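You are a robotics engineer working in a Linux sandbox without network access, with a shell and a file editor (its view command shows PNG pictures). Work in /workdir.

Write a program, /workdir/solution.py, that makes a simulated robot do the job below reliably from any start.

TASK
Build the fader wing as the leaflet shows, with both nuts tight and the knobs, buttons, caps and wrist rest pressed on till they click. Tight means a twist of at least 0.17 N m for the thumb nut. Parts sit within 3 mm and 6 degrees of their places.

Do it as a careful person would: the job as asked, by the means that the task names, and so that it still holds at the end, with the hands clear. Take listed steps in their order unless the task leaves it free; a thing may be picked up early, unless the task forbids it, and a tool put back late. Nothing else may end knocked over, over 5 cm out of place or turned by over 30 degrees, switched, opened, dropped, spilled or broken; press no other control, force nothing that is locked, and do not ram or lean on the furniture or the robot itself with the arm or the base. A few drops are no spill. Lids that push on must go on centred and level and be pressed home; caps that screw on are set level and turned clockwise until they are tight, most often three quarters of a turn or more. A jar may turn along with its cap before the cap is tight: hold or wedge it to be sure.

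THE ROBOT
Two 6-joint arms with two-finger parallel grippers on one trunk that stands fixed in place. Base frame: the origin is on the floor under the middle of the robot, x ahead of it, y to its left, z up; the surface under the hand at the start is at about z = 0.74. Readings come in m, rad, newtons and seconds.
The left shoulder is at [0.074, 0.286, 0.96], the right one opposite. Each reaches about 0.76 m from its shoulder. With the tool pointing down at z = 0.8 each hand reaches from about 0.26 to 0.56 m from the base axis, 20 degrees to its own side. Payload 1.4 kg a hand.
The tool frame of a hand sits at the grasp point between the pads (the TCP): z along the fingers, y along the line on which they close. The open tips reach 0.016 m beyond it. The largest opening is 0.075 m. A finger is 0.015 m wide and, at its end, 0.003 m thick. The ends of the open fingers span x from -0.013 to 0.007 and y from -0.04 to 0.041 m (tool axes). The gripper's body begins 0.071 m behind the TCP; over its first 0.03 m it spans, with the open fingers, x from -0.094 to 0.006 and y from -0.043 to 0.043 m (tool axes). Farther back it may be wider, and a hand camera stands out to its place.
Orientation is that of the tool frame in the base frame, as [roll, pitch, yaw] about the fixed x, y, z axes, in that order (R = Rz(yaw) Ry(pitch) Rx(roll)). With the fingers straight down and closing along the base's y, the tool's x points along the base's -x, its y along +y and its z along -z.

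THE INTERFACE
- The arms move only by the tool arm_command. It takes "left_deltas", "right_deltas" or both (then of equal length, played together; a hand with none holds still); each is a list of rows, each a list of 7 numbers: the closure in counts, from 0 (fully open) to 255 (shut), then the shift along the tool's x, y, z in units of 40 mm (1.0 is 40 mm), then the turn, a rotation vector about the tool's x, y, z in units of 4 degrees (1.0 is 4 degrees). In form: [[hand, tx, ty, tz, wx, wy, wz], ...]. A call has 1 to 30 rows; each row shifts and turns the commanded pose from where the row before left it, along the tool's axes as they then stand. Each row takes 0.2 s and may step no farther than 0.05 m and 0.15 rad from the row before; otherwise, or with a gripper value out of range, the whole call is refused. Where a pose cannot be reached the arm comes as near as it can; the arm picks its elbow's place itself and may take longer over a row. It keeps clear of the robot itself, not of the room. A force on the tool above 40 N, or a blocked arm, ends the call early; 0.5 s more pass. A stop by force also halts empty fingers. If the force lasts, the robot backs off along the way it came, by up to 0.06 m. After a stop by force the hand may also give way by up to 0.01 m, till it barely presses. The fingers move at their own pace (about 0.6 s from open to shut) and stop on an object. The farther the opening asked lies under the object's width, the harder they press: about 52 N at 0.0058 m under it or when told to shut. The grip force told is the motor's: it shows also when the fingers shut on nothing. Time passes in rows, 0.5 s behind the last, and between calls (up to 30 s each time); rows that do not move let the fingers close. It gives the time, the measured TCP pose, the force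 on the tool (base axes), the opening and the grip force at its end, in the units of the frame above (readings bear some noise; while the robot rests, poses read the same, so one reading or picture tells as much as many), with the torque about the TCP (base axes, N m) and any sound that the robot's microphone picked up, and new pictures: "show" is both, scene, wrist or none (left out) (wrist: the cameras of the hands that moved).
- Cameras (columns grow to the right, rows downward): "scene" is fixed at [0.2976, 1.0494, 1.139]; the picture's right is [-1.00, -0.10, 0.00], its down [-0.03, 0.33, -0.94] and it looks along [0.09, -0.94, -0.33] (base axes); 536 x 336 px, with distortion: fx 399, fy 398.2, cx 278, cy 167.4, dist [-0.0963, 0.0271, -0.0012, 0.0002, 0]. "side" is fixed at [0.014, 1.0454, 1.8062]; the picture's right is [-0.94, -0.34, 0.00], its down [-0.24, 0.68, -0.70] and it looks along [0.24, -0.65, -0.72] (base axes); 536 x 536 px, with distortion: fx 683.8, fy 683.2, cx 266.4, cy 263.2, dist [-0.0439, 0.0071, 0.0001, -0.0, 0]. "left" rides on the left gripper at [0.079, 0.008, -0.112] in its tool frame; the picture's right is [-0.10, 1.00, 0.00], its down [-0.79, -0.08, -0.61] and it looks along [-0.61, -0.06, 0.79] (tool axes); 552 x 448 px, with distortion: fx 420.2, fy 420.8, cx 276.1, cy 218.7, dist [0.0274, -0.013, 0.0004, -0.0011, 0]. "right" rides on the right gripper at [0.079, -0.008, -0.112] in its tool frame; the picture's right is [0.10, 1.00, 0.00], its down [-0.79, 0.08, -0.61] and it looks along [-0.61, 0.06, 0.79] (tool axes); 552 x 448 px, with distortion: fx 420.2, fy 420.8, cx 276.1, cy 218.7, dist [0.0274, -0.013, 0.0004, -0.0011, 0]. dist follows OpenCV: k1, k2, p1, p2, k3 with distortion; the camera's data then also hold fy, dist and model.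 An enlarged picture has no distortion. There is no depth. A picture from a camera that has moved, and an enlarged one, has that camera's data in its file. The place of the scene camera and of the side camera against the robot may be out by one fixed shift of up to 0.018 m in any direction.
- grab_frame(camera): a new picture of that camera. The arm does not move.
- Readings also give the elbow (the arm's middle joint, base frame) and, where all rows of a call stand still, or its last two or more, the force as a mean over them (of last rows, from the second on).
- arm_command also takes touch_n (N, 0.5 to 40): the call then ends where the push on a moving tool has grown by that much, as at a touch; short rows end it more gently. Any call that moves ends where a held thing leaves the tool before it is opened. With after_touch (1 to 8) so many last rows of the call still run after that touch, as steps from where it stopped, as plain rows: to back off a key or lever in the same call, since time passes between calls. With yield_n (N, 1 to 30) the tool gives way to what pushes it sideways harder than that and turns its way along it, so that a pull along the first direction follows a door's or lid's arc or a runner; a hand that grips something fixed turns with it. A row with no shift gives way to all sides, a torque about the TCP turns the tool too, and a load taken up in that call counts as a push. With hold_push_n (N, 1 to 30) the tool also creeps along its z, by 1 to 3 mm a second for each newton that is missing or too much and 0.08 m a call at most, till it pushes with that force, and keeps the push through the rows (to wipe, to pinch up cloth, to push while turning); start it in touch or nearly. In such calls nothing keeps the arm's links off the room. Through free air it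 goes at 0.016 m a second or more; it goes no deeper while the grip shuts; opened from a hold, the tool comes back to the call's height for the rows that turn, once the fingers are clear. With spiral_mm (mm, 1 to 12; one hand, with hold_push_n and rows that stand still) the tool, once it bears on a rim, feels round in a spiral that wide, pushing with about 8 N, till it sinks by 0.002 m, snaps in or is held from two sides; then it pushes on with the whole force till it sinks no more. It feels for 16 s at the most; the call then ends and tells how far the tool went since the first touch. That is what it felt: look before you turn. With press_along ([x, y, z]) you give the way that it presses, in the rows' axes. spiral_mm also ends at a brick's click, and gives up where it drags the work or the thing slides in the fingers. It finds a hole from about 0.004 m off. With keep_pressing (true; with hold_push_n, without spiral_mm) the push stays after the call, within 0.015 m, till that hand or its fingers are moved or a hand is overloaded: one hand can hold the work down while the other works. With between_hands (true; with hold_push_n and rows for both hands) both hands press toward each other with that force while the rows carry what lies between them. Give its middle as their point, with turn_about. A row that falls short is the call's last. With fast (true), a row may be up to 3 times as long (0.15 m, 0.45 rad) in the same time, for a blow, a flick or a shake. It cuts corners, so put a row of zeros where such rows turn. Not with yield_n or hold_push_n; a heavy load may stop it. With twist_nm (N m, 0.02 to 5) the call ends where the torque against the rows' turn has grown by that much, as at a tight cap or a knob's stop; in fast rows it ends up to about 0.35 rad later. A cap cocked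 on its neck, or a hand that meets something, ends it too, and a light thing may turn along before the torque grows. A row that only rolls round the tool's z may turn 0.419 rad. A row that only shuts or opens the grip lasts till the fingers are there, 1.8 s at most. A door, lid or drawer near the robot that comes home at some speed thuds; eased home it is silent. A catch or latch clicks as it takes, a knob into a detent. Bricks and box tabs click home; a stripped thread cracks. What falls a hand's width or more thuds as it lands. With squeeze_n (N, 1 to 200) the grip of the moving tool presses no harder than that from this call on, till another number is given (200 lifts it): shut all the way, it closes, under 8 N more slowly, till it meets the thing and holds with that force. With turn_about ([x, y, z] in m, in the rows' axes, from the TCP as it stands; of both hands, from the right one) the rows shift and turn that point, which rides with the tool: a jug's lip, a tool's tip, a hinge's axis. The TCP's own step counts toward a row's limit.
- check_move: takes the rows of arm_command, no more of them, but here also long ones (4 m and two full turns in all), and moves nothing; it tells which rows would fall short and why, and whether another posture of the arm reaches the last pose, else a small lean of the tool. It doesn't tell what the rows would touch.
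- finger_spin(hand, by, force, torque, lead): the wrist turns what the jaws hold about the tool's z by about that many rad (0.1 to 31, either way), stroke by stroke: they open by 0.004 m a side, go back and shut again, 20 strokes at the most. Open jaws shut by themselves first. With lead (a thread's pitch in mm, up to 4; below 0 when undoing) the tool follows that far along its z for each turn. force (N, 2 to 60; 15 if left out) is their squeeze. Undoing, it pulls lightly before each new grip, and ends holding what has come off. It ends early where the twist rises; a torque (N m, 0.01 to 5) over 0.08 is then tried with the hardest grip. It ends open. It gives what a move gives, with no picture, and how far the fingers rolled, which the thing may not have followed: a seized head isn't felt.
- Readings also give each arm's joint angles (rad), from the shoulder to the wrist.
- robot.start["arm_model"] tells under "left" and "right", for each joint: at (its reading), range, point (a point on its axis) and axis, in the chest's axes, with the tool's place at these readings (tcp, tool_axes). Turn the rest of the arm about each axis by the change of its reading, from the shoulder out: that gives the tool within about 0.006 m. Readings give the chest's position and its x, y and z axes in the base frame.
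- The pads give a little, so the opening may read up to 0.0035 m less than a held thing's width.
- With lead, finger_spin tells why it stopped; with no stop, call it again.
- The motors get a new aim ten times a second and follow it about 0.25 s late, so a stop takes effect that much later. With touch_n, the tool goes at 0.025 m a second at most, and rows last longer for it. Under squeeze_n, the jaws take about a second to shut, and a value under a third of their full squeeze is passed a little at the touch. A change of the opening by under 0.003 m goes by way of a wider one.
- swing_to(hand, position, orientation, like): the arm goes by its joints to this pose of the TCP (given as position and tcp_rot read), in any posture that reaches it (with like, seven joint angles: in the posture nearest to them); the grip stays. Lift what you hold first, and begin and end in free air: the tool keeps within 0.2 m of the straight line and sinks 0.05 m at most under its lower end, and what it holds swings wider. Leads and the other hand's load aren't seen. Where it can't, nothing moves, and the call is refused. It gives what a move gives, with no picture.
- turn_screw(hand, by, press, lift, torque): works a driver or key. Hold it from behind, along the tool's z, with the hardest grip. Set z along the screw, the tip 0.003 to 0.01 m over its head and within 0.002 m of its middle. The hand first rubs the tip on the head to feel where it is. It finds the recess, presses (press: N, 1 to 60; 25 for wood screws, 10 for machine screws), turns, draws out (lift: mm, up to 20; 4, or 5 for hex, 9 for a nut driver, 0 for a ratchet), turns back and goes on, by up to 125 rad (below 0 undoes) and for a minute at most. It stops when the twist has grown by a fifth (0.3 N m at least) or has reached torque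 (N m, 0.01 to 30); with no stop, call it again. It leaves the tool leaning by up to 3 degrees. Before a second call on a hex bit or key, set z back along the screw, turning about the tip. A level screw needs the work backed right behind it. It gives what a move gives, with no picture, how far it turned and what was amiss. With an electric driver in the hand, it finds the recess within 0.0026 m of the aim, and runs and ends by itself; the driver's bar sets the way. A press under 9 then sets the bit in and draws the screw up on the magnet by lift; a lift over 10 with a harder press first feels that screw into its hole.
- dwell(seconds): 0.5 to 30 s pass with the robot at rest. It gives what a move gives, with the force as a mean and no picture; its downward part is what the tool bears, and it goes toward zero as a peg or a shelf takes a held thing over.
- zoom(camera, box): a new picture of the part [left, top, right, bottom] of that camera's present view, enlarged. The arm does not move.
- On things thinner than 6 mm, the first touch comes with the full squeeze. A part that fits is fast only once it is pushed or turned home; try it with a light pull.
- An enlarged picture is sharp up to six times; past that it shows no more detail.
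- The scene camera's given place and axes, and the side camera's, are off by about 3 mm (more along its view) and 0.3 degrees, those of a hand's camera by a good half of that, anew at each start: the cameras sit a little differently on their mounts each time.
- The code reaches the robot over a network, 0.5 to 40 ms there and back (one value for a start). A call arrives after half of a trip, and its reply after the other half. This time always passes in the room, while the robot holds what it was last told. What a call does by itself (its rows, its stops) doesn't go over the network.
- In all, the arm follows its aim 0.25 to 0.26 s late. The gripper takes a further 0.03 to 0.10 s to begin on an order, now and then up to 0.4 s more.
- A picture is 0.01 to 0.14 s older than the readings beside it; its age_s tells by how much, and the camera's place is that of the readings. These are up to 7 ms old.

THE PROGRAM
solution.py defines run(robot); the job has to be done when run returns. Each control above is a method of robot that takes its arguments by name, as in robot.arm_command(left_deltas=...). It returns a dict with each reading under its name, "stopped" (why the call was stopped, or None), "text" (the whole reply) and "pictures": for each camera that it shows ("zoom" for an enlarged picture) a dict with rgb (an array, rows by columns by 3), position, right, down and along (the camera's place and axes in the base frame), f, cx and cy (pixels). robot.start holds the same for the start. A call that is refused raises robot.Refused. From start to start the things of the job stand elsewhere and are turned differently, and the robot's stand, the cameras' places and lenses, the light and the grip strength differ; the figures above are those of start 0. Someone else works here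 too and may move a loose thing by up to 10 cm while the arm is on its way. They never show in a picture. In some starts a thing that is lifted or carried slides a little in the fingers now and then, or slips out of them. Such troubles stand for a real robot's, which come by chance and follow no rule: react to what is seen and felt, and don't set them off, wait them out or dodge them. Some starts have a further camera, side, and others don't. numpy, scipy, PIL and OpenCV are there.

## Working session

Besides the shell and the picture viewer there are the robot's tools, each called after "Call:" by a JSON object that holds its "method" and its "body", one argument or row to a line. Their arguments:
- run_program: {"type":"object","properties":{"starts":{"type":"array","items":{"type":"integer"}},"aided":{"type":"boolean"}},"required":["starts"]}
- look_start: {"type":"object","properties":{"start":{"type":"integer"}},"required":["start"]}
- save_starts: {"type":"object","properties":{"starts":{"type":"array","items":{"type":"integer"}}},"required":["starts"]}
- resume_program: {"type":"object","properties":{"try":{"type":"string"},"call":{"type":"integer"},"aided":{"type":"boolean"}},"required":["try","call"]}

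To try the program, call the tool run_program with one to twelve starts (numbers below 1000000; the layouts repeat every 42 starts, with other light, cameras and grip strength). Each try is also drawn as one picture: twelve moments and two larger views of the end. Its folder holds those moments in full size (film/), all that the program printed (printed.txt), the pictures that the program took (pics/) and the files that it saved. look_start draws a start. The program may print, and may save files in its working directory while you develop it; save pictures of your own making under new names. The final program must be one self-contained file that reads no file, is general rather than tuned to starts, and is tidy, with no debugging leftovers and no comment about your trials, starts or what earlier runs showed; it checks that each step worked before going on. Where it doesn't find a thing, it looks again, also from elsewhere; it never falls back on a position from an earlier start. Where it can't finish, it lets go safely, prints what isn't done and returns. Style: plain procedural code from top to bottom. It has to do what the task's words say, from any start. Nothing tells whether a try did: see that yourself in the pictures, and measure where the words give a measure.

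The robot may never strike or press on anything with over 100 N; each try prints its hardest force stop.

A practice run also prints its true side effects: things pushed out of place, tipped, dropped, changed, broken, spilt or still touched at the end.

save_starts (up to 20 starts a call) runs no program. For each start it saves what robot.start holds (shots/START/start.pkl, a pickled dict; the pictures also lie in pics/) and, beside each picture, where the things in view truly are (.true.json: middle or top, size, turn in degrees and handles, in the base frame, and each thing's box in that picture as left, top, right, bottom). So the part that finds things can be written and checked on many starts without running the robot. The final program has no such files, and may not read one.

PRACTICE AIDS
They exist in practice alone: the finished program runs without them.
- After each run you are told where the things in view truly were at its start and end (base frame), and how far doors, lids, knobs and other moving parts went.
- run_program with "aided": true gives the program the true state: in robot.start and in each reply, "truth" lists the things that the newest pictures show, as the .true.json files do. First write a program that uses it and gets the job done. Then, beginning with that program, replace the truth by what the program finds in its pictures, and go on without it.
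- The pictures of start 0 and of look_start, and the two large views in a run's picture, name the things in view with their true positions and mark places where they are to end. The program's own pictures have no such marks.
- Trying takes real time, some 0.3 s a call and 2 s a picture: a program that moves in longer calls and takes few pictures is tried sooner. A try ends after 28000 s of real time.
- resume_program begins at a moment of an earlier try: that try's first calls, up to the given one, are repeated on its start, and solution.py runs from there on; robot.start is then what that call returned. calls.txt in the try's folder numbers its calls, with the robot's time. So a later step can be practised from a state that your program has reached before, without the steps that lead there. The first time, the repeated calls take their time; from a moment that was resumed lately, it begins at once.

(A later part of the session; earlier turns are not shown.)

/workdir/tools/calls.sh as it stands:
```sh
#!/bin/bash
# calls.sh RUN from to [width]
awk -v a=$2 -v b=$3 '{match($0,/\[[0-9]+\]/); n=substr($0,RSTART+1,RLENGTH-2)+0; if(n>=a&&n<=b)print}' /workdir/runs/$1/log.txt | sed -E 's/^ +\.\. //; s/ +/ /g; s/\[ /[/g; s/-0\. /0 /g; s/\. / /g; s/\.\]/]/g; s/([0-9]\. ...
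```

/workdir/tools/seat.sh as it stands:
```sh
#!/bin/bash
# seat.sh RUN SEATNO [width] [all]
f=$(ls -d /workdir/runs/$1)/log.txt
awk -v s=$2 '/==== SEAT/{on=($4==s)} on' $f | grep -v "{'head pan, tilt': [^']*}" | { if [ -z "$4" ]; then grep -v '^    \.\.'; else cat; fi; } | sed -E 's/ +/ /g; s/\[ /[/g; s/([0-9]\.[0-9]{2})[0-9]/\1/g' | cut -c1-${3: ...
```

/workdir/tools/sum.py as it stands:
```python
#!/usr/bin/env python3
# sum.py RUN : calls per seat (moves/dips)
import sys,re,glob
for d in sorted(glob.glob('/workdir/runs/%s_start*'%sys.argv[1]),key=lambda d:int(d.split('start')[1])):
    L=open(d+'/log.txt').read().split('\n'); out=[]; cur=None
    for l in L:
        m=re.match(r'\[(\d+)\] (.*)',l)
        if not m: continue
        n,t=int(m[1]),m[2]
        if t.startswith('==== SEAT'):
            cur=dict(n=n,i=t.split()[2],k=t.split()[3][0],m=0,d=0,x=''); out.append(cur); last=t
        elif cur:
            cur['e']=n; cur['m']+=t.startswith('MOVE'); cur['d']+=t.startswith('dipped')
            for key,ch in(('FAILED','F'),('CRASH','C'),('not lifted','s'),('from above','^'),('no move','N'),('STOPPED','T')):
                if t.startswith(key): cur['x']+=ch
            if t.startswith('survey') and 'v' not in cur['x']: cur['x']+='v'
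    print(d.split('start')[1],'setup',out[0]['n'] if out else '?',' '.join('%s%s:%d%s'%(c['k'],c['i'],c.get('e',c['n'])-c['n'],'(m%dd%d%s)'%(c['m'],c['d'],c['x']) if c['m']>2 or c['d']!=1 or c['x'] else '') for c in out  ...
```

```bash
cd /workdir; python3 tools/sum.py 025 x | cut -c1-420
```

```text
0 setup 221 f2:85(m3d1) b7:46(m2d1v) w19:49(m1d1^) | t 2384 cpu 129 wall 3203 MB 224
1 setup 236 f2:82(m2d2) f3:108(m4d1v) c18:258(m6d1v) w19:47(m1d1^) | t 3012 cpu 194 wall 3714 MB 228
3 setup 225 f2:251(m8d1) f3:285(m9d1) b10:91(m2d3) r11:90(m2d2) c18:83(m3d1) w19:77(m1d3^) | t 3032 cpu 202 wall 3837 MB 233
7 setup 236 f0:80(m1d3) f3:266(m8d1) b7:80(m1d3) b8:77(m2d2) b10:96(m4d1) g13:66(m3d1v) c18:80(m3d1) w19:123(m1d5^) | t 2995 cpu 200 wall 3876 MB 226
9 setup 223 f1:51(m1d2) f3:181(m6d1) p4:123(m3d3) n6:195(m2d3) b7:479(m4d8v^^) b8:831(m8d5v) b9:0(m0d0T) | t 4188 cpu 194 wall 4673 MB 192
13 setup 194 f2:380(m12d1) f3:458(m14d0F) p4:180(m5d5) c18:611(m14d13^^^^^^^^^^^^^F) w19:0(m0d0T) | t 4428 cpu 285 wall 5582 MB 234
15 setup 228 f0:208(m2d2v) f2:78(m3d1) p4:71(m2d2) n6:146(m3d1) b9:68(m3d1v) c16:67(m3d1) w19:46(m1d1^) | t 2796 cpu 152 wall 3515 MB 222
44 setup 240 f1:117(m4d1) f2:74(m2d2) f3:130(m4d1) p4:286(m7d7) b8:76(m5d1v) b9:82(m5d1v) b10:112(m8d0vF) w19:41(m1d1^) | t 3350 cpu 234 wall 4143 MB 224
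50 setup 168 b9:55(m3d1) b10:93(m4d1) w19:58(m1d2^) | t 2348 cpu 128 wall 3048 MB 228
58 setup 210 f0:160(m5d2) f1:481(m14d0F) f2:565(m7d17) f3:138(m4d1) p4:78(m2d2) n6:180(m2d2) b7:0(m0d0T) | t 3406 cpu 199 wall 4500 MB 181
59 setup 219 n6:192(m4d1) r11:352(m7d0vF) w19:47(m1d1^) | t 2903 cpu 190 wall 3442 MB 238
60 setup 211 f3:108(m4d2) r11:92(m4d1v) w19:42(m1d1^) | t 2517 cpu 190 wall 3308 MB 231
```

```bash
cd /workdir && tools/seat.sh 025_start9 7 135 | grep -v "survey\|  fit\| fit " | head -90
```

```text
[978] ==== SEAT 7 button t 1777.00 cpu 126.66 wall 2591.53 MB 182
[978] MOVE button left seat_goals 0.30 [248.1 35.9 740.1] z [-0.1 0. -1. ]
[981] locate button 1.05 [1.3 -0.3 0.3 -0. 0. 1. ] tilt 0 1
[981] sag -0.34
[989] grip 0.66 opening 34.00 width 15.30 16.00
[994] chassis 0.90 [-1.1 0.3 0.4 -0.4 1. -1.6]
[995] held 0.90 [-0.9 0.2 -0.8 -1. 30.5 2.2] width 15.30
[995] stem 0.68 [0.2 0. 0. ]
[1000] chassis 0.81 [-0.5 -0.6 0.4 -0.4 1. -1.8]
[1011] dipped 0 [-0.7 -0.1 3.3 13. 20.8 -1.4]
[1012] wiggled [-0.1 1.5 3.1 10.2 10.1 3.4] 
[1014] pressed 6 [-0.4 1.4 2.1 6. 1.2 2.7] 
[1015] pressed 13 [-0.7 0.7 0.7 3.2 2.1 1.3] 
[1016] pressed 20 [-1.3 1.4 -1.1 1.1 5.1 2.6] 
[1017] pressed 28 [-3.9 0.3 -6.3 3.1 20.7 0.7] 
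[1021] chassis 0.83 [0.4 1.2 0.5 -0.5 1.1 2.4]
[1021] inspect 0.20 [0. -0.1 8.1 0.5 1. 5.8]
[1024] chassis again 0.92 [-0. -0.6 0.7 -4.3 -0.2 -0.5]
[1241] MOVE button left seat_goals 0.77 [239. -173.7 740.1] z [-0.1 -0.1 -1. ]
[1245] locate button 1.04 [-1.7 0.1 0.4 -0.1 0.3 -1.7] tilt 0 1
[1245] sag -0.44
[1258] grip 1.68 opening 34.00 width 15.60 16.00
[1263] chassis 0.84 [0. -0.4 0.7 -0.6 0.9 -0.4]
[1264] held 0.94 [-0.8 0.4 -0.6 -12.7 22.9 16.2] width 15.60
[1264] stem 0.70 [0.1 0.2 -0. ]
[1267] chassis 0.83 [0.2 0.1 0.2 -0. 0.8 -0. ]
[1278] dipped 0 [-0.8 -1. 3.6 13.3 13.6 -10.5]
[1279] wiggled [-0.1 -0.9 3.8 12.2 8.1 -3. ] 
[1280] wiggled [0.1 -0.4 3.8 12.1 8.1 -5.3] 
[1281] wiggled [0.3 -0.3 3.7 13.1 8.2 -7.7] 
[1282] felt [-0. -0.3 2.4 10.1 8.1 -5.1] 
[1283] pressed 6 [0.1 0.2 2.7 12.1 8.1 -5.1] 
[1284] pressed 13 [-0. -0.1 1.2 8. 10. -4.3] 
[1285] pressed 20 [-0.4 -0.6 -0.8 7. 11.9 -4.3] 
[1286] pressed 28 [-2.8 -0.8 -4. 4.8 19.6 -5.4] 
[1287] !! arm_command {'stopped': 'stopped in row 1 (left hand): the force on the tool passed its limit at 40 N (the readings are from 
[1291] chassis 0.81 [-0.4 -0.2 0.1 -0.3 1.2 -0.5]
[1291] inspect 0.47 [-0.5 0.1 -2.8 -1.6 -2.9 -0.4]
[1293] from above
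[1294] pressed 6 [0.9 -2.8 4. -8.5 -2.4 -1.1] 
[1295] pressed 13 [0.9 -3.3 2.2 -11.5 -1.1 -1.9] 
[1296] pressed 20 [0.5 -3.6 0.1 -13.5 0.8 -1.5] 
[1297] pressed 28 [-1.7 -4.4 -5.2 -13.7 14.7 -2.1] 
[1300] chassis 0.81 [-0.1 0.7 0.3 0.1 1. 0.5]
[1300] inspect 0.61 [-0.1 0.1 2.9 -0.7 0.3 6.3]
[1300] off [0.1 0.1 2.9] False
[1303] chassis again 0.91 [0.5 -0.8 0.8 -3.1 -0.7 0.5]
[1303] MOVE button left seat_goals 0.35 [492.6 282.1 788.4] z [-0. -0. -1.]
[1306] chassis 0.86 [0. -0.9 -0.3 -1. 1.4 0.6]
[1306] locate button 0.74 [0.7 -2.1 -1.9 -338.2 -62.6 33.1] tilt 19 1
[1306] on chassis 0.93 [0.7 -2. -1.8 -339.1 -61.3 33.1]
[1310] grip 1.08 opening 34.00 width 15.60 16.00
[1314] chassis 0.83 [0.2 -0.7 0.1 -1.5 -0.2 1.8]
[1315] held 0.52 [-8.1 -0. -1.8 6.6 -159.1 -14.2] width 15.60
[1315] stem 0.42 [0.1 0.1 -0. ]
[1318] chassis 0.89 [-0.7 0.2 0.6 -0.7 -0.1 -2.5]
[1329] dipped 0 [1.2 0.3 8.1 -15.5 11.4 11.4]
[1330] wiggled [1.5 -1.6 8.1 10.3 1.8 -3.7] 
[1331] wiggled [1.1 -1.3 7.9 14.2 3.8 -7.6] 
[1332] wiggled [1.3 -1.3 7.9 14.1 2. -8.5] 
[1333] felt [1. -2.1 6.3 9.2 4.8 -8.4] 
[1335] chassis 0.84 [0.4 1.3 0.4 -0.4 -0.1 2.3]
[1336] held 0.47 [2.6 0. 1.1 0.7 -2.1 -0.6] width 15.60
[1336] stem 0.00 [0. 0. 0.]
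[1340] chassis 0.88 [0.2 -0.9 -0.3 -0.8 -0. -1.8]
[1351] dipped 1 [1.3 -0.3 8.7 23. 5.6 -7.4]
[1352] wiggled [1.9 -0.7 8.3 20.3 2.1 -6.7] 
[1353] wiggled [2. -0.6 8.4 20.2 0.3 -7.7] 
[1354] wiggled [1.8 -0.5 8.2 24.2 2.2 -10.3] 
[1355] felt [1.6 -1.2 6.8 20.2 2.2 -10.4] 
[1357] chassis 0.84 [-0.1 0.8 0.2 -0.2 -0.2 2.2]
[1358] held 0.48 [2.6 0. 1.1 -1. -1.9 2.1] width 15.60
[1358] stem 0.00 [0. 0. 0.]
[1363] chassis 0.67 [0.1 0.7 0.2 -0.1 0.7 -5.3]
[1368] dipped 2 [0.6 -0.5 8.4 26.1 0.7 -1.3]
[1369] wiggled [1.2 -0.3 8.3 23.3 1.5 -9. ] 
[1370] wiggled [1.2 -0.4 8.3 23.3 5.3 -11.8] 
[1371] wiggled [1. -0.3 8.2 24.2 5.3 -12.9] 
[1372] felt [0.8 -0.9 6.6 18.3 6.2 -11.4] 
[1374] chassis 0.83 [-0.4 -0.9 0. -0.2 -0.1 5.4]
[1375] held 0.48 [0. 0.4 0. -2.4 0.2 4. ] width 15.60
[1375] stem 0.00 [0. 0. 0.]
[1380] chassis 0.90 [0. -1.3 -0.5 -0.6 -0.1 -3.7]
[1384] dipped 3 [1.7 0.3 7.9 17.1 -1.6 -3.7]
[1385] wiggled [2. -0.4 8. 16.3 -2.8 -7.4] 
[1386] wiggled [1.8 -0.1 7.8 15.3 -0.9 -6.3] 
[1387] wiggled [1.8 -0.2 7.7 17.2 -0.8 -11. ] 
[1388] felt [1.2 -1.1 6.2 14.4 -0.9 -7.8] 
[1390] chassis 0.83 [0.2 1.1 0.5 -0.2 -0.2 4.1]
[1391] held 0.46 [0. 0.2 0. -2.1 -0.4 4.4] width 15.60
```

```bash
cd /workdir && python3 dev/show.py 4 0.7 025_9:995,1000,1021,1264,1291,1300,1306,1315
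```

```text
(no output)
```

View /workdir/view/a.png

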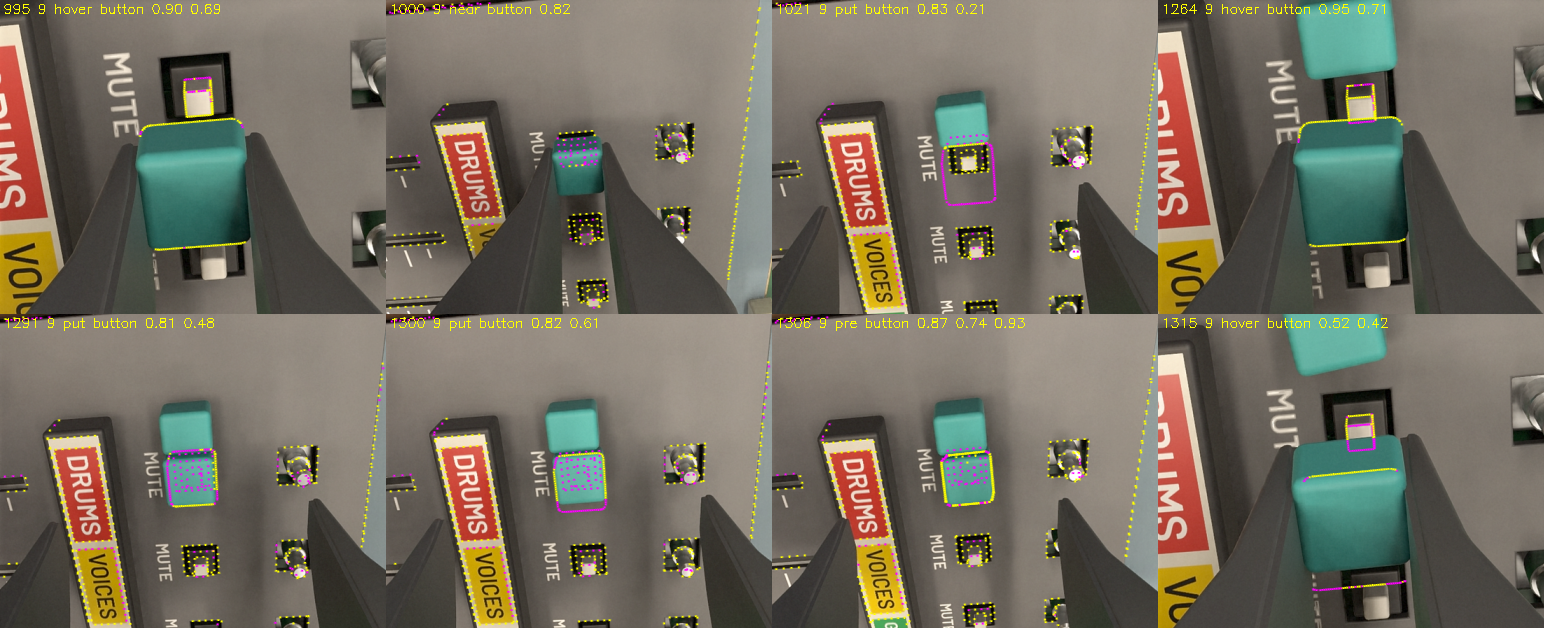

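```bash
cd /workdir && cat > tools/snaps.py <<'E'
#!/usr/bin/env python3
# snaps.py RUN kind : per dip the heights and where it clicked
import sys,re,glob
for d in sorted(glob.glob('/workdir/runs/%s_start*'%sys.argv[1]),key=lambda d:int(d.split('start')[1])):
    kind='';out=[]
    for l in open(d+'/log.txt'):
        if '==== SEAT' in l: kind=' '.join(l.split()[4:6])
        if sys.argv[2] not in kind or l.startswith('  '): continue
        m=re.search(r'\] +(dipped \d|wiggled|felt|pressed \d+|heel in|drawn back) \[([^\]]*)\] ?(.*)',l)
        if m:
            z=float(m[2].split()[2]); t=m[1]
            out.append(('|' if t[0]==('h' if 'fader' in kind else 'd') else '')+(t[8:]+':' if t[0]=='p' else 'f' if t[0]=='f' else '')+'%.1f'%z+('*' if 'snap' in m[3] else ''))
        if 'from above' in l: out.append('^')
    print(d.split('start')[1],' '.join(out)[:int(sys.argv[3]) if len(sys.argv)>3 else 200])
E
python3 tools/snaps.py 025 button; python3 tools/snaps.py 025 knob 130;  python3 tools/snaps.py 025 cap 130
```

```text
0 |4.7 2.4 6:0.3 13:-1.3* |3.4 0.0 6:-0.9 13:-2.6* |4.1 -0.1 6:-0.6 13:-1.9* |3.5 0.3 6:-0.4 13:-2.0*
1 |4.0 0.9 6:-1.6 13:-3.8* |4.6 4.3 3.1 6:-1.5 13:-3.2* |3.0 -0.1 6:-1.0 13:-3.4* |5.1 0.2 6:-1.1 13:-3.3*
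3 |4.6 1.5 6:-1.6 13:-3.7* |4.2 2.7 6:-2.3* |4.9 3.8 2.6 6:-0.9 13:-3.2* |4.7 5.0 5.0 5.0 f4.1 |4.6 4.9 4.8 4.9 f3.9 |3.9 3.1 6:-1.3 13:-3.8*
7 |5.2 5.2 5.1 5.3 f4.8 |5.2 5.2 5.2 5.2 f4.8 |5.1 4.4 0.4 6:-0.3 13:-1.5* |5.5 5.5 5.5 5.5 f5.1 |3.8 0.1 6:-0.3 13:-1.8* |5.3 1.7 6:0.6 13:-1.0* |5.4 4.5 0.9 6:0.2 13:-1.4*
9 |3.3 3.1 6:2.1 13:0.7 20:-1.1 28:-6.3 |3.6 3.8 3.8 3.7 f2.4 6:2.7 13:1.2 20:-0.8 28:-4.0 ^ 6:4.0 13:2.2 20:0.1 28:-5.2 |8.1 8.1 7.9 7.9 f6.3 |8.7 8.3 8.4 8.2 f6.8 |8.4 8.3 8.3 8.2 f6.6 |7.9 8.0 7.8 7.
13 |3.6 -0.0 6:-1.7 13:-3.5* |4.0 -1.0 6:-2.1 13:-4.3* |3.6 -0.6 6:-1.8 13:-3.9* |3.2 -0.5 6:-2.3*
15 |4.2 4.2 2.2 6:-1.7 13:-4.3* |2.5 -0.2 6:-2.5 13:-5.1* |4.1 0.8 6:-1.7 13:-4.0* |4.1 4.3 4.3 1.4 6:-1.8 13:-4.3*
44 |5.1 4.2 2.3 6:-0.1 13:-1.7* |4.8 3.2 6:-0.2 13:-1.4* |4.6 0.8 6:0.4 13:-1.0*
50 |3.0 -0.5 6:-1.4 13:-3.2* |3.7 0.1 6:-0.9 13:-2.7* |4.2 -0.3 6:-2.0* |4.1 -0.3 6:-1.2 13:-3.1*
58 
59 |4.7 4.8 3.2 6:-1.3 13:-3.7* |3.7 -0.2 6:-3.9 13:-6.9* |3.9 0.9 6:-1.6 13:-4.1* |2.7 2.2 6:1.0 13:-5.1*
60 |4.0 0.3 6:-1.5 13:-3.3* |5.2 2.0 6:0.3 13:-0.9* |4.9 3.7 2.0 6:-0.3 13:-2.3* |5.1 2.8 6:-0.5 13:-2.6*
0 |9.8 3.3 6:-0.0 13:-1.8* |8.2 1.6 6:0.3 13:-1.2* |9.2 5.2 6:0.5 13:-1.2* |9.4 4.5 6:-0.3 13:-1.7*
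1 |9.3 2.7 6:-0.2 13:-2.0* |9.0 4.9 6:0.1 13:-2.1* |9.5 5.2 6:0.1 13:-2.3* |9.4 5.7 6:0.4 13:-2.2*
3 |10.9 10.8 10.7 10.7 f9.9 |8.8 1.9 6:-0.5 13:-2.7* |8.7 3.9 6:-0.6 13:-2.8* |9.9 4.4 6:-0.7 13:-3.0* |9.4 6.3 6:0.1 13:-2.6*
7 |10.1 5.1 6:0.6 13:-0.8* |10.8 5.8 6:1.4 13:-0.1* |9.9 6.4 6:0.7 13:-0.6* |10.7 7.0 6:2.0 13:0.3*
9 
13 |9.2 4.5 6:-0.6 13:-2.9* |9.2 3.5 6:-1.2 13:-3.3* |9.2 2.8 6:-0.9 13:-3.3* |9.1 2.5 6:-1.2 13:-3.5*
15 |8.6 2.5 6:-1.3 13:-3.8* |10.6 9.2 6.1 6:-0.8 13:-3.4* |8.2 5.6 6:-1.2 13:-3.7* |8.5 3.7 6:-1.3 13:-4.3*
44 |9.1 5.0 6:0.3 13:-1.0* |11.5 9.7 6.2 6:0.8 13:-0.4* |10.0 5.8 6:0.8 13:-0.8* |10.5 6.6 6:0.7 13:-0.9*
50 |9.7 4.3 6:0.1 13:-2.0* |9.1 4.9 6:-0.3 13:-2.4* |8.9 2.2 6:-1.0 13:-2.7* |8.9 2.2 6:-0.3 13:-2.3*
58 
59 |9.5 6.2 6:-0.3 13:-3.1* |6.9 3.4 6:-2.5 13:-5.7* |10.3 7.4 6:0.0 13:-3.0*
60 |9.5 5.3 6:0.3 13:-1.6* |10.4 7.8 6:0.3 13:-1.8* |9.1 1.3 6:-0.1 13:-2.0* |9.5 4.8 6:0.2 13:-1.9*
0 |8.5 5.4 |8.6 5.5 |8.0 4.0 6:0.5* |9.6 6.7 6:0.8*
1 |8.8 6.8 |8.3 3.1 6:-0.7* |8.6 4.6 6:0.1* |8.5 4.2
3 |8.2 4.0 6:0.1* |8.7 5.6 6:0.1* |9.4 9.3 9.0 7.4 6:0.5* |7.9 4.8
7 |9.4 5.0 6:0.9* |8.8 3.3 6:1.0* |8.8 4.3 |9.3 5.9 6:0.9*
9 
13 |8.3 3.8 6:-0.5* |8.6 7.3 6:-0.2* |7.8 5.0 6:-0.7* |7.4 1.6 6:-2.2 13:-3.1 20:-3.9 28:-5.6 ^ 6:-1.4 13:-2.4 20:-3.4 28:-5.0 |6.4 1
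15 |8.7 6.5 6:0.2* |7.6 3.6 6:-0.7* |8.0 3.3 6:-0.7* |7.5 2.8 6:-0.4*
44 |9.4 5.0 6:1.6* |9.2 6.6 6:1.1* |8.7 5.5 6:0.6* |6.5 2.4 6:1.3*
50 |8.7 3.7 |7.1 5.0 |8.6 5.4 6:0.2* |9.1 5.0 6:0.9*
58 
59 |7.9 3.1 |8.1 6.4 6:-0.6* |8.2 3.7 |7.9 4.8 6:-0.9*
60 |8.5 5.7 6:0.7* |8.7 4.1 6:-0.3* |8.6 5.1 6:0.0* |8.6 4.9
```

```bash
cd /workdir && tools/calls.sh 025_start9 1024 1241 100 | grep " fit " | head -8; echo; tools/seat.sh 025_start13 3 120 | grep -v "survey\|  fit\| fit \|sag\|chassis" | head -48
```

```text
[1241] fit button 1.00 1.00 [490.8 298.4 791.9] tilt 89

[644] ==== SEAT 3 fader t 1086.50 cpu 102.90 wall 1391.62 MB 179
[644] MOVE fader right board_goals 0.78 [553.1 -63.9 749. ] z [0.4 0.1 -0.9]
[649] locate fader 0.98 [-2.9 -1. 0.1 0.1 -0. 0.3] tilt 0 1
[654] grip 1.04 opening 33.40 width 15.20 15.40
[656] held 0.83 [-2. -0.1 1. 1.4 1.3 5.4] width 15.20
[656] aside 0.57 [355.1 97.2 749. ] tilt 0
[659] held 0.91 [-0.2 -0.1 0.3 1.5 -2.7 0.6] width 15.20
[666] MOVE fader left seat_goals 0.02 [355.1 97.2 749. ] z [0. 0. -1.]
[672] locate fader 0.96 [0.4 -2.5 -0. -0.2 -0.1 -1.4] tilt 0 1
[677] grip 1.53 opening 33.40 width 15.20 15.40
[682] held 0.82 [-1.3 -0.2 0. 2.8 -7.2 -4.5] width 15.20
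[690] not lined up
[691] held 0.81 [0.3 0.1 0. -5.2 17.3 2.8] width 15.00
[691] aside 0.03 [355.1 97.2 749. ] tilt 0
[694] held 0.83 [0.5 -0.1 -0.4 3.5 9.5 -1.2] width 15.00
[701] MOVE fader left seat_goals 0.01 [355.1 97.2 749. ] z [0. 0. -1.]
[704] locate fader 0.95 [0.8 1.1 -0.1 0. -0. -5.6] tilt 0 1
[708] grip 1.27 opening 33.40 width 15.40 15.40
[713] held 0.82 [-1.1 -0. -0.2 -0.1 -9.3 -2.2] width 15.40
[721] not lined up
[722] held 0.80 [0.3 0. -0. -3.7 22.4 0.6] width 15.40
[722] aside 0.02 [355.1 97.2 749. ] tilt 0
[725] held 0.82 [0.3 -0.1 -0.1 2.8 6. -0.2] width 15.40
[737] MOVE fader left seat_goals 0.01 [355.1 97.2 749. ] z [-0. 0. -1.]
[740] locate fader 0.97 [0.7 0.6 -0.2 -0. -0. -4.1] tilt 0 1
[745] grip 0.92 opening 33.40 width 15.00 15.40
[750] held 0.84 [-1.4 0. -0.2 -4.2 -12.5 -0.1] width 15.00
[758] not lined up
[759] held 0.83 [0.3 -0. -0. 0.3 17.8 -2.3] width 15.00
[759] aside 0.02 [355.1 97.2 749. ] tilt 0
[762] held 0.81 [0.2 -0.1 -0.1 3.4 4.6 -0.5] width 15.00
[769] MOVE fader left seat_goals 0.01 [355.1 97.2 749. ] z [0. 0. -1.]
[772] locate fader 0.93 [0.7 0.9 -0. 0. -0.1 0.2] tilt 0 1
[777] grip 0.52 opening 33.40 width 15.00 15.40
[782] held 0.82 [0.6 0. -0.2 -1.8 -5. 0.1] width 15.00
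[790] not lined up
[791] held 0.80 [0.2 -0. -0.1 -0.1 17.4 -1.2] width 15.00
[791] aside 0.03 [355.1 97.2 749. ] tilt 0
[794] held 0.86 [0.6 -0. -0.4 2.1 10.9 -1.3] width 15.00
[801] MOVE fader left seat_goals 0.01 [355.1 97.2 749. ] z [-0. 0. -1.]
[804] locate fader 0.95 [-0. 0.1 -0.1 0. -0.1 -6.1] tilt 0 1
[808] grip 1.09 opening 33.40 width 15.20 15.40
[813] held 0.81 [-1.2 -0. -0.2 0.8 -6. -4. ] width 15.00
[821] not lined up
[822] held 0.83 [0. 0. -0.1 0.7 1.3 -0.8] width 15.00
[822] aside 0.02 [355.1 97.2 749. ] tilt 0
[825] held 0.86 [0.4 -0.1 -0.3 2.1 7.4 -1.3] width 15.00
[834] MOVE fader left seat_goals 0.01 [355.1 97.2 749. ] z [0. -0. -1.]
```

```bash
cd /workdir && tools/calls.sh 025_start13 678 691 150 | grep -v renewed; grep -c "not lined up" runs/025_start*/log.txt | tr '\n' ' '; python3 dev/show.py 4 0.7 025_13:681,686,687,691
```

```text
[681] chassis 0.79 [0.2 1.1 0 0.3 1.3 2.7]
[682] held 0.82 [-1.3 -0.2 0 2.8 -7.2 -4.5] width 15.20
[683] line_up [11.9 -3.9 -8.1 0.4] [-5.7 -34.1]
[684] nudge [0 14 0 -14 7.4 0 ] [-1.5 2.4 -2.4 4.8 2.1 -0.2] [1.6 1.6 1.6 1.5 2.3 1.6]
[684] line_up [12.7 -3.1 -7.9 1.7] [-4.6 -39.2]
[685] nudge [0 14 0 -14 2.4 0 ] [2.5 0.1 -0.1 1.7 -0.1 -0.9] [1.6 1.9 1.6 1.8 2.5 1.6]
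[685] line_up [12.9 -4.1 -8 -1.7] [-5 -40.8]
[686] nudge [0 14 0 -14 7.5 0 ] [0.3 -1.1 1.9 -4.6 3 0 ] [1.6 1.9 1.6 2.1 2.8 1.6]
[686] line_up [12.3 -3.4 -7.8 -1.9] [-1.3 -37.8]
[687] chassis 0.77 [0.1 0.1 0.5 0.4 0.9 -0.1]
[687] line_up [12.2 -3.3 -7.6 -2 ] [-0.9 -36.9]
[688] nudge [0 14 0 -14 4.6 0 ] [-3.7 0.5 -0.9 1.1 -0.6 -0.2] [1.6 1.6 1.6 1.5 2.3 1.6]
[688] line_up [12.5 -2.1 -7.6 1.5] [-1.8 -37.4]
[689] nudge [0 14 0 -14 -2.1 0 ] [5.8 1.1 -1.5 2.4 2.9 1.5] [1.6 1.9 1.6 1.8 2.4 1.6]
[689] line_up [12.4 -3.7 -7.6 -2.7] [0.9 -39.9]
[690] nudge [0 14 0 -14 6.5 2.7] [-3.8 -1.1 1.6 -2.9 1.6 4.7] [1.6 1.9 1.6 2.1 2.6 2 ]
[690] line_up [12.4 -2.2 -7.6 5.8] [2.6 -38 ]
[690] not lined up
[691] held 0.81 [0.3 0.1 0 -5.2 17.3 2.8] width 15.00
[691] aside 0.03 [355.1 97.2 749 ] tilt 0
runs/025_start0/log.txt:1 runs/025_start1/log.txt:0 runs/025_start13/log.txt:23 runs/025_start15/log.txt:0 runs/025_start3/log.txt:13 runs/025_start44/log.txt:3 runs/025_start50/log.txt:0 runs/025_start58/log.txt:20 runs/025_start59/log.txt:0 runs/025_start60/log.txt:0 runs/025_start7/log.txt:6 runs/025_start9/log.txt:4 
```

View /workdir/view/a.png

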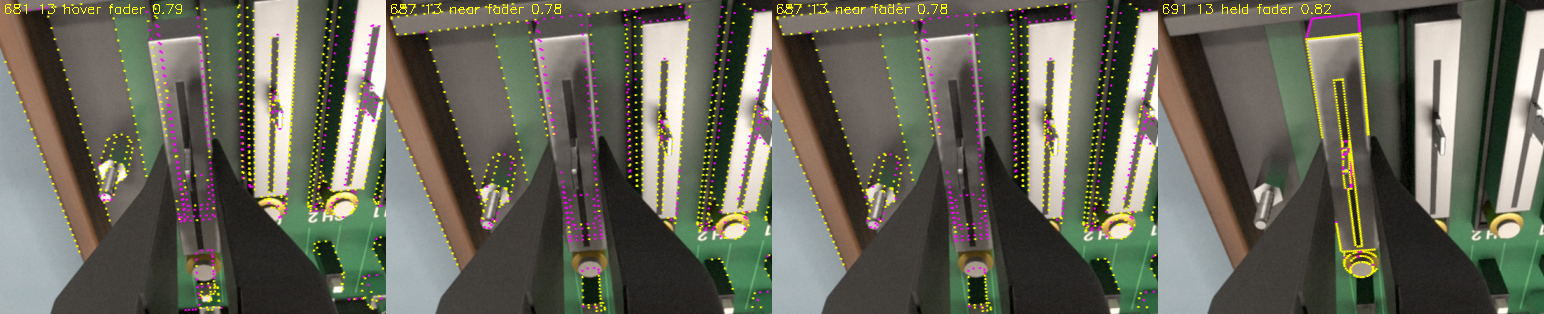

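```bash
cd /workdir && grep -n "^CHASSIS" -A12 src/b_shapes.py | cut -c1-200; cat > /tmp/t3.py <<'E'
import re,glob,sys
for kind in('fader','plate','nut','wrist'):
  print(kind)
  for d in sorted(glob.glob('/workdir/runs/025_start*')):
    out=[]; on=False; k=''; prev=''
    for l in open(d+'/log.txt'):
        if '==== SEAT' in l: k=l.split()[4]
        if k!=kind: continue
        if 'line_up' in l and (' held' in prev or 'stem' in prev) and not aside: out.append('(%s)'%','.join('%.0f'%float(x) for x in re.findall(r'line_up \[([^\]]*)\]',l)[0].split()[:3]))
        if 'MOVE' in l: aside=False
        if '] aside' in l: aside=True
        if 'not lined' in l: out.append('X')
        prev=l
    if kind=='fader' or 'X' in out: print(' ',d[-2:],''.join(out)[:150])
E
python3 /tmp/t3.py
```

```text
108:CHASSIS = make_shape(chassis_solids(), [patch((1.7, 22), (y - 6.2, y + 6.2), 10.8) for y in CHANNELS])
109-FADER = make_shape([block((-55, 33.1), (-7.7, 7.7), (0, 21.5)), block((33.1, 55), (-7.7, 7.7), (0, 3.8)),
110-                    lathe([(7.8, 3.8), (7.8, 17.7)], 45.6), lathe([(5, 17.7), (5, 21.2)], 45.6),
111-                    block((-20.2, -10.2), (-1.2, 1.2), (21.5, 26.8)), block((-18.7, -11.7), (-1, 1), (26.8, 36.8))],
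112-                   [patch((-42.1, 30.5), (-1.33, 1.33), 21.6)])
113-CAP = make_shape([rounded(block((-12, 12), (-6.5, 6.5), (0, 14.1)), 1.5)], [patch((-1.05, 1.05), (-6.1, 6.1), 14.25)])
114-BUTTON = make_shape([rounded(post(0, 0, 8, (0, 13.1)), 1.7)], [patch((-2.8, 2.8), (-2.8, 2.8), -0.1)[::-1]])
115-KNOB = make_shape([lathe([(8.55, 0), (8.55, 2), (6.5, 5)]), lathe([(7.85, 1), (7.85, 16.8), (6.95, 19)])],
116-                  [lathe([(3.35, -0.1)], sides=16)[::-1]])
117-NUT = make_shape([lathe([(7.6, 0), (7.6, 8)]), lathe([(6, 4.8), (11.05, 7.3), (11.05, 16), (10.35, 17.1)])],
118-                 [lathe([(3.4, 17.2)], sides=16), lathe([(4.5, -0.1)], sides=16)[::-1]])
119-PLATE = make_shape([block((-109.4, 109.2), (-106.2, 106.2), (0, 2.4)), rounded(block((3.7, 20.4), (-76, 76), (0, 19.1)), 1.5)],
120-                   plate_marks())
fader
  t0 (2,-2,-1)(2,-2,-2)(12,-6,-7)X(2,-2,-2)(1,-3,-2)
  t1 (2,-1,-2)(1,-2,-2)(1,-3,0)(0,-3,-1)(-0,-4,-2)
  13 (2,1,-2)(2,0,-1)(11,-0,-7)X(12,-1,-8)X(12,-3,-7)X(12,-2,-7)X(14,-2,-7)X(15,-1,-8)X(14,-3,-7)X(14,-3,-9)X(13,-2,-8)X(13,-1,-7)X(1,-1,-3)(12,-4,-8)X(12,
  15 (4,-1,-2)(3,-2,-3)(3,-0,-1)(1,-1,-1)(1,-2,-2)
  t3 (2,-2,-1)(1,-2,-1)(13,-4,-7)X(12,-3,-8)X(13,-2,-8)X(13,-5,-8)X(12,-4,-7)X(12,-1,-7)X(1,-3,-3)(12,-5,-8)X(11,-5,-7)X(12,-6,-8)X(11,-4,-8)X(12,-6,-8)X(1
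  44 (2,-2,-2)(13,-5,-8)X(12,-5,-7)X(2,-2,-3)(2,-2,-3)(1,-3,-4)(10,-5,-6)X(1,-3,-2)
  50 (2,-2,-1)(2,-3,-2)(1,-3,-1)(2,-3,-2)
  58 (14,-7,-8)X(12,-4,-7)X(1,-2,-2)(1,-2,-2)(12,-8,-8)X(12,-5,-8)X(11,-8,-8)X(9,-6,-7)X(14,-8,-8)X(11,-5,-9)X(12,-6,-8)X(12,-4,-8)X(12,-5,-8)X(11,-6,-6)X(
  59 (4,-1,-1)(4,-3,-0)(2,-2,-1)(2,-2,-2)
  60 (2,-3,-2)(0,-2,-2)(1,-3,-3)(0,-4,-1)(2,-2,-2)
  t7 (1,1,-2)(0,2,-1)(1,0,-2)(1,2,-2)(1,0,-1)(14,-4,-9)X(13,-1,-8)X(12,-4,-8)X(14,-2,-8)X(14,-2,-9)X(12,-3,-8)X(2,-3,-2)
  t9 (1,-2,-2)(1,1,-0)(2,-2,-2)(1,-1,-1)(11,-6,-8)X(11,-5,-8)X(12,-6,-8)X(13,-6,-8)X(1,-2,-0)
plate
nut
wrist
```

```bash
cd /workdir && grep -n "^def chassis_solids" -A22 src/b_shapes.py | cut -c1-190; python3 tools/snaps.py 025 fader 260
```

```text
82:def chassis_solids():
83-    solids = [block((-90.3, 119.2), (-106.7, 106.7), (0, 8.9)), block((-88.8, 116.6), (-79.8, 79.8), (8.9, 10.7)),
84-              block((-125, -95.8), (-106.7, 106.7), (0, 20.3)), block((-95.8, -90.3), (-106.7, 106.7), (0, 32.5)),
85-              block((119.2, 125), (-106.7, 106.7), (0, 32.5))]
86-    for side in (1, -1):
87-        solids += [rounded(block((-125, 125), (106.7 * side, 119.2 * side), (0, 35.5)), 3.4),
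88-                   lathe([(6.55, 8.9), (6.55, 33.3)], -20, 90 * side, 6),
89-                   lathe([(2.9, 33.3), (2.9, 50.7), (1.5, 52)], -20, 90 * side, 12),
90-                   lathe([(2.9, 20.3), (2.9, 28.9), (1.5, 30.4)], -111.2, 60 * side, 12)]
91-    for y in CHANNELS:
92-        solids += [block((-89.4, 28.2), (y + 8.3 * side, y + 11.3 * side), (10.7, 16.2)) for side in (1, -1)]
93-        solids += [block(xs, (y - 11.3, y + 11.3), (10.7, 16.2)) for xs in ((-89.4, -86.4), (25.2, 28.2))]
94-        solids += [post(63, y, 4.8, (10.7, 36.4)), post(63, y, 2.4, (36.4, 43)), post(99, y, 6.2, (10.7, 27.1)),
95-                   lathe([(3.9, 27.1), (3.9, 35.5)], 99, y, 12), lathe([(2.9, 35.5), (2.9, 46.8), (1.5, 48.3)], 99, y, 12)]
96-    return solids
97-
98-
99-def plate_marks():
100-    marks = [patch((4.1, 20), (-74, 74), 19.2), *(lathe([(3.75, 2.5)], -35, y, 12) for y in (90, -90))]
101-    for y in CHANNELS:
102-        marks += [patch((-89.3, -12.7), (y - 2.9, y + 2.9), 2.5), patch((5.3, 18.7), (y - 16.5, y + 16.5), 19.2)]
103-        marks += [patch((x - 6.8, x + 6.8), (y - 6.8, y + 6.8), 2.5) for x in (48, 84)]
104-    return marks
0 |3.4 6.0 2.8 1.7 1.6 1.6 1.6 |3.3 5.5 0.8 -0.5 -0.5 |2.9 5.4 0.7 -0.2 -0.3 |2.5 5.9 0.9 -0.7 -0.8
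1 |3.6 5.0 3.2 1.5 1.4 1.4 1.4 |4.4 4.5 2.2 1.8 1.8 1.8 1.7 |4.7 5.2 4.8 3.8 3.8 3.8 f3.8 |3.7 4.0 4.5 0.6 -1.2 |4.8 4.2 -0.2 -0.9 -0.9
3 |3.7 5.5 2.9 0.5 0.4 |2.6 5.4 2.5 0.4 0.3 |2.4 4.6 4.3 1.2 -1.2 |2.3 4.3 3.9 -0.1 -1.5
7 |4.0 5.9 2.3 2.5 2.5 2.4 f2.4 |4.0 6.1 2.7 2.6 2.5 2.5 f2.5 |3.8 7.0 3.6 2.0 2.0 1.9 1.8 |3.8 5.5 2.2 2.3 2.2 2.2 2.1 |5.5 6.5 5.9 3.9 2.0 -0.1 |5.6 5.6 5.9 3.9 1.8 -0.2
9 |3.9 5.1 2.2 0.3 -0.1 |9.0 9.9 6.2 5.9 5.9 6.0 f6.0 |2.6 5.7 3.3 1.2 -0.2 |2.6 5.8 3.2 0.8 -0.1 |3.6 5.6 6.2 6.0 0.7 -1.2
13 |4.6 5.2 2.2 -0.2 -0.4 |3.5 6.2 5.2 3.2 1.1 0.1 |3.9 4.6 4.7 1.6 -0.8
15 |14.0 13.3 13.6 13.8 13.7 13.7 f13.7 |4.5 5.8 4.3 -0.1 -1.1 |3.9 6.6 3.7 3.5 1.7 0.7 |1.5 4.6 0.9 -1.9 -2.2 |2.4 4.3 -0.3 -2.0 -1.9
44 |4.3 5.5 2.6 1.7 1.7 1.6 1.9 |9.5 6.7 1.6 0.2 0.2 |3.9 6.8 7.5 6.6 6.1 6.1 f6.1 |2.8 5.5 1.6 -0.1 -0.2 |5.9 5.8 1.7 -0.0 0.1
50 |3.6 6.2 5.0 3.1 1.8 0.7 |3.1 5.3 1.4 0.8 0.7 |2.7 5.1 1.5 0.0 0.0 |2.7 5.0 0.9 0.3 0.3
58 |4.9 6.1 6.4 6.2 4.9 4.8 f4.8 |3.8 5.8 4.9 1.6 -0.4 |6.7 8.5 5.5 4.6 4.6 4.5 f4.5 |2.8 6.0 4.6 4.4 4.3 4.1 f4.1 |6.0 7.2 5.3 4.8 4.6 4.5 f4.5 |3.5 7.3 5.1 4.7 4.7 4.6 f4.6 |6.7 8.4 5.5 4.6 4.5 4.5 f4.5 |2.6 6.6 4.7 4.4 4.1 4.0 f4.0 |2.9 5.4 5.3 4.8 4.7 4.6 f4.
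59 |3.7 5.2 3.1 1.8 0.5 |3.9 4.6 2.2 0.7 0.5 |2.2 5.5 3.8 3.0 2.0 1.0 |2.3 4.7 4.0 1.1 -1.3
60 |4.9 5.4 1.4 -1.1 -1.1 |3.1 4.9 0.9 -0.8 -0.9 |5.1 5.1 1.2 -1.1 -1.1 |7.3 7.9 6.2 6.0 5.8 4.7 f4.7 |5.9 6.1 5.3 1.8 -1.1
```

```bash
cd /workdir && tools/seat.sh 025_start58 2 120 | grep -v "survey\|  fit\| fit \|sag" | awk '/wiggled/{if(w++%3)next}1' | sed -n '1,200p' | grep -v "locate\|aside" | sed -n '14,62p'
```

```text
[899] chassis 0.85 [0.4 -1.5 -0.1 -0.6 -1.4 -2.5]
[910] heel in [1.3 -0.6 2.8 -2.1 -63.1 0.1]
[911] drawn back [-0.3 0.2 6. -5.1 -69.2 1.7]
[912] dipped 1 [-4. 1.2 4.6 12.4 6.3 -11.8]
[913] wiggled [-3.2 0.5 4.4 7.7 4.8 -11.3] 
[915] felt [-3.5 -0.4 4.1 1.7 8.4 -6.6] 
[917] chassis 0.86 [-0.1 1.6 0.1 1.2 1.1 2.4]
[918] held 0.80 [0. 0. 0. -1.7 2.8 1.2] width 14.90
[923] chassis 0.86 [-0.3 -2.2 -0.3 -0.5 -1. -4. ]
[933] heel in [0.9 -0.4 6. 5.4 -60.6 -7.3]
[934] drawn back [0.5 0.7 7.2 -5.8 -78.2 2. ]
[935] dipped 2 [-3.9 1. 5.3 13.7 -0.1 -9.8]
[936] wiggled [-3. 1.1 4.8 14.7 0.3 -5.1] 
[938] felt [-3.3 0.8 4.5 12.5 1.2 -16.2] 
[940] chassis 0.89 [-0.2 1. 0.1 -0. 1.2 2.3]
[941] held 0.83 [0.1 -0. -0. 1. 1.9 -0.1] width 14.90
[944] chassis 0.85 [0.4 -0.1 -0.3 -0.4 -0.4 -0.6]
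[948] heel in [1.1 -1.5 3.5 4.6 -59.7 -4.9]
[949] drawn back [-1. -0.7 7.3 -6.3 -77.3 3.3]
[950] dipped 3 [-5.4 0.1 5.1 16.9 6.2 -12.2]
[951] wiggled [-3.7 -0.2 4.7 14.9 3. -7.7] 
[953] felt [-3.8 -0. 4.6 10.2 6. -17.8] 
[955] chassis 0.90 [-0.3 1. 0.2 0.5 1. 2.2]
[956] held 0.82 [0. 0. 0. -0.8 1.5 0.5] width 14.90
[961] chassis 0.86 [0.4 -1.6 0.3 -0.4 -1.4 -2.6]
[968] heel in [0.6 -2. 6.7 1.8 -64.3 -6.3]
[969] drawn back [-2.3 -0.1 8.4 -1.7 -70.1 4.1]
[970] dipped 4 [-4.9 -0.7 5.5 15.6 0.6 -12. ]
[971] wiggled [-3.1 -0.8 4.6 11.4 -2. -7.7] 
[973] felt [-2.8 -0.1 4.5 6.7 1.4 -12.6] 
[975] held 0.80 [-0. 0. 0. -0.8 -0.5 -0.2] width 14.90
[978] held 0.87 [0. -0. -0. 0.1 1. -0.5] width 14.90
[985] chassis again 0.79 [0.1 1. -0.7 -0. -4. 0.9]
[985] MOVE fader left seat_goals 1.00 [409.6 266.2 749. ] z [-0. -0. -1.]
[1004] grip 0.80 opening 22.40 width 14.90 15.40
[1008] chassis 0.91 [0.2 0.9 -0.3 0.5 0.7 1.7]
[1009] held 0.81 [-0. 0.2 -0. -3.2 -16.6 -1. ] width 14.90
[1013] chassis 0.85 [0. 0.2 0.4 0.2 -0.4 0.5]
[1021] heel in [0.8 -0.2 2.6 -1.9 -56.2 -1. ]
[1022] drawn back [-0.9 0. 6.6 -8.6 -79. 7.1]
[1023] dipped 0 [-4.5 0.2 4.7 7.4 14.3 -12. ]
[1024] wiggled [-3.6 -0.5 4.4 4.7 11.1 -8.4] 
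[1026] felt [-3.7 -0.8 4. -0.6 12.3 -12.5] 
[1028] chassis 0.89 [-0.6 0.8 -0. 1.3 1. 0.3]
[1029] held 0.82 [-0.3 0.2 0.1 -8.8 9.4 0.6] width 14.90
[1034] chassis 0.85 [0. -1.9 0. 0.3 -0.6 -3.1]
[1046] heel in [3.5 0. 2.9 -4.1 -64.8 1.1]
[1047] drawn back [-0. 0.3 5.4 1.5 -78.8 8.6]
[1048] dipped 1 [-4.3 0.8 5.3 10.7 6. -10.3]
```

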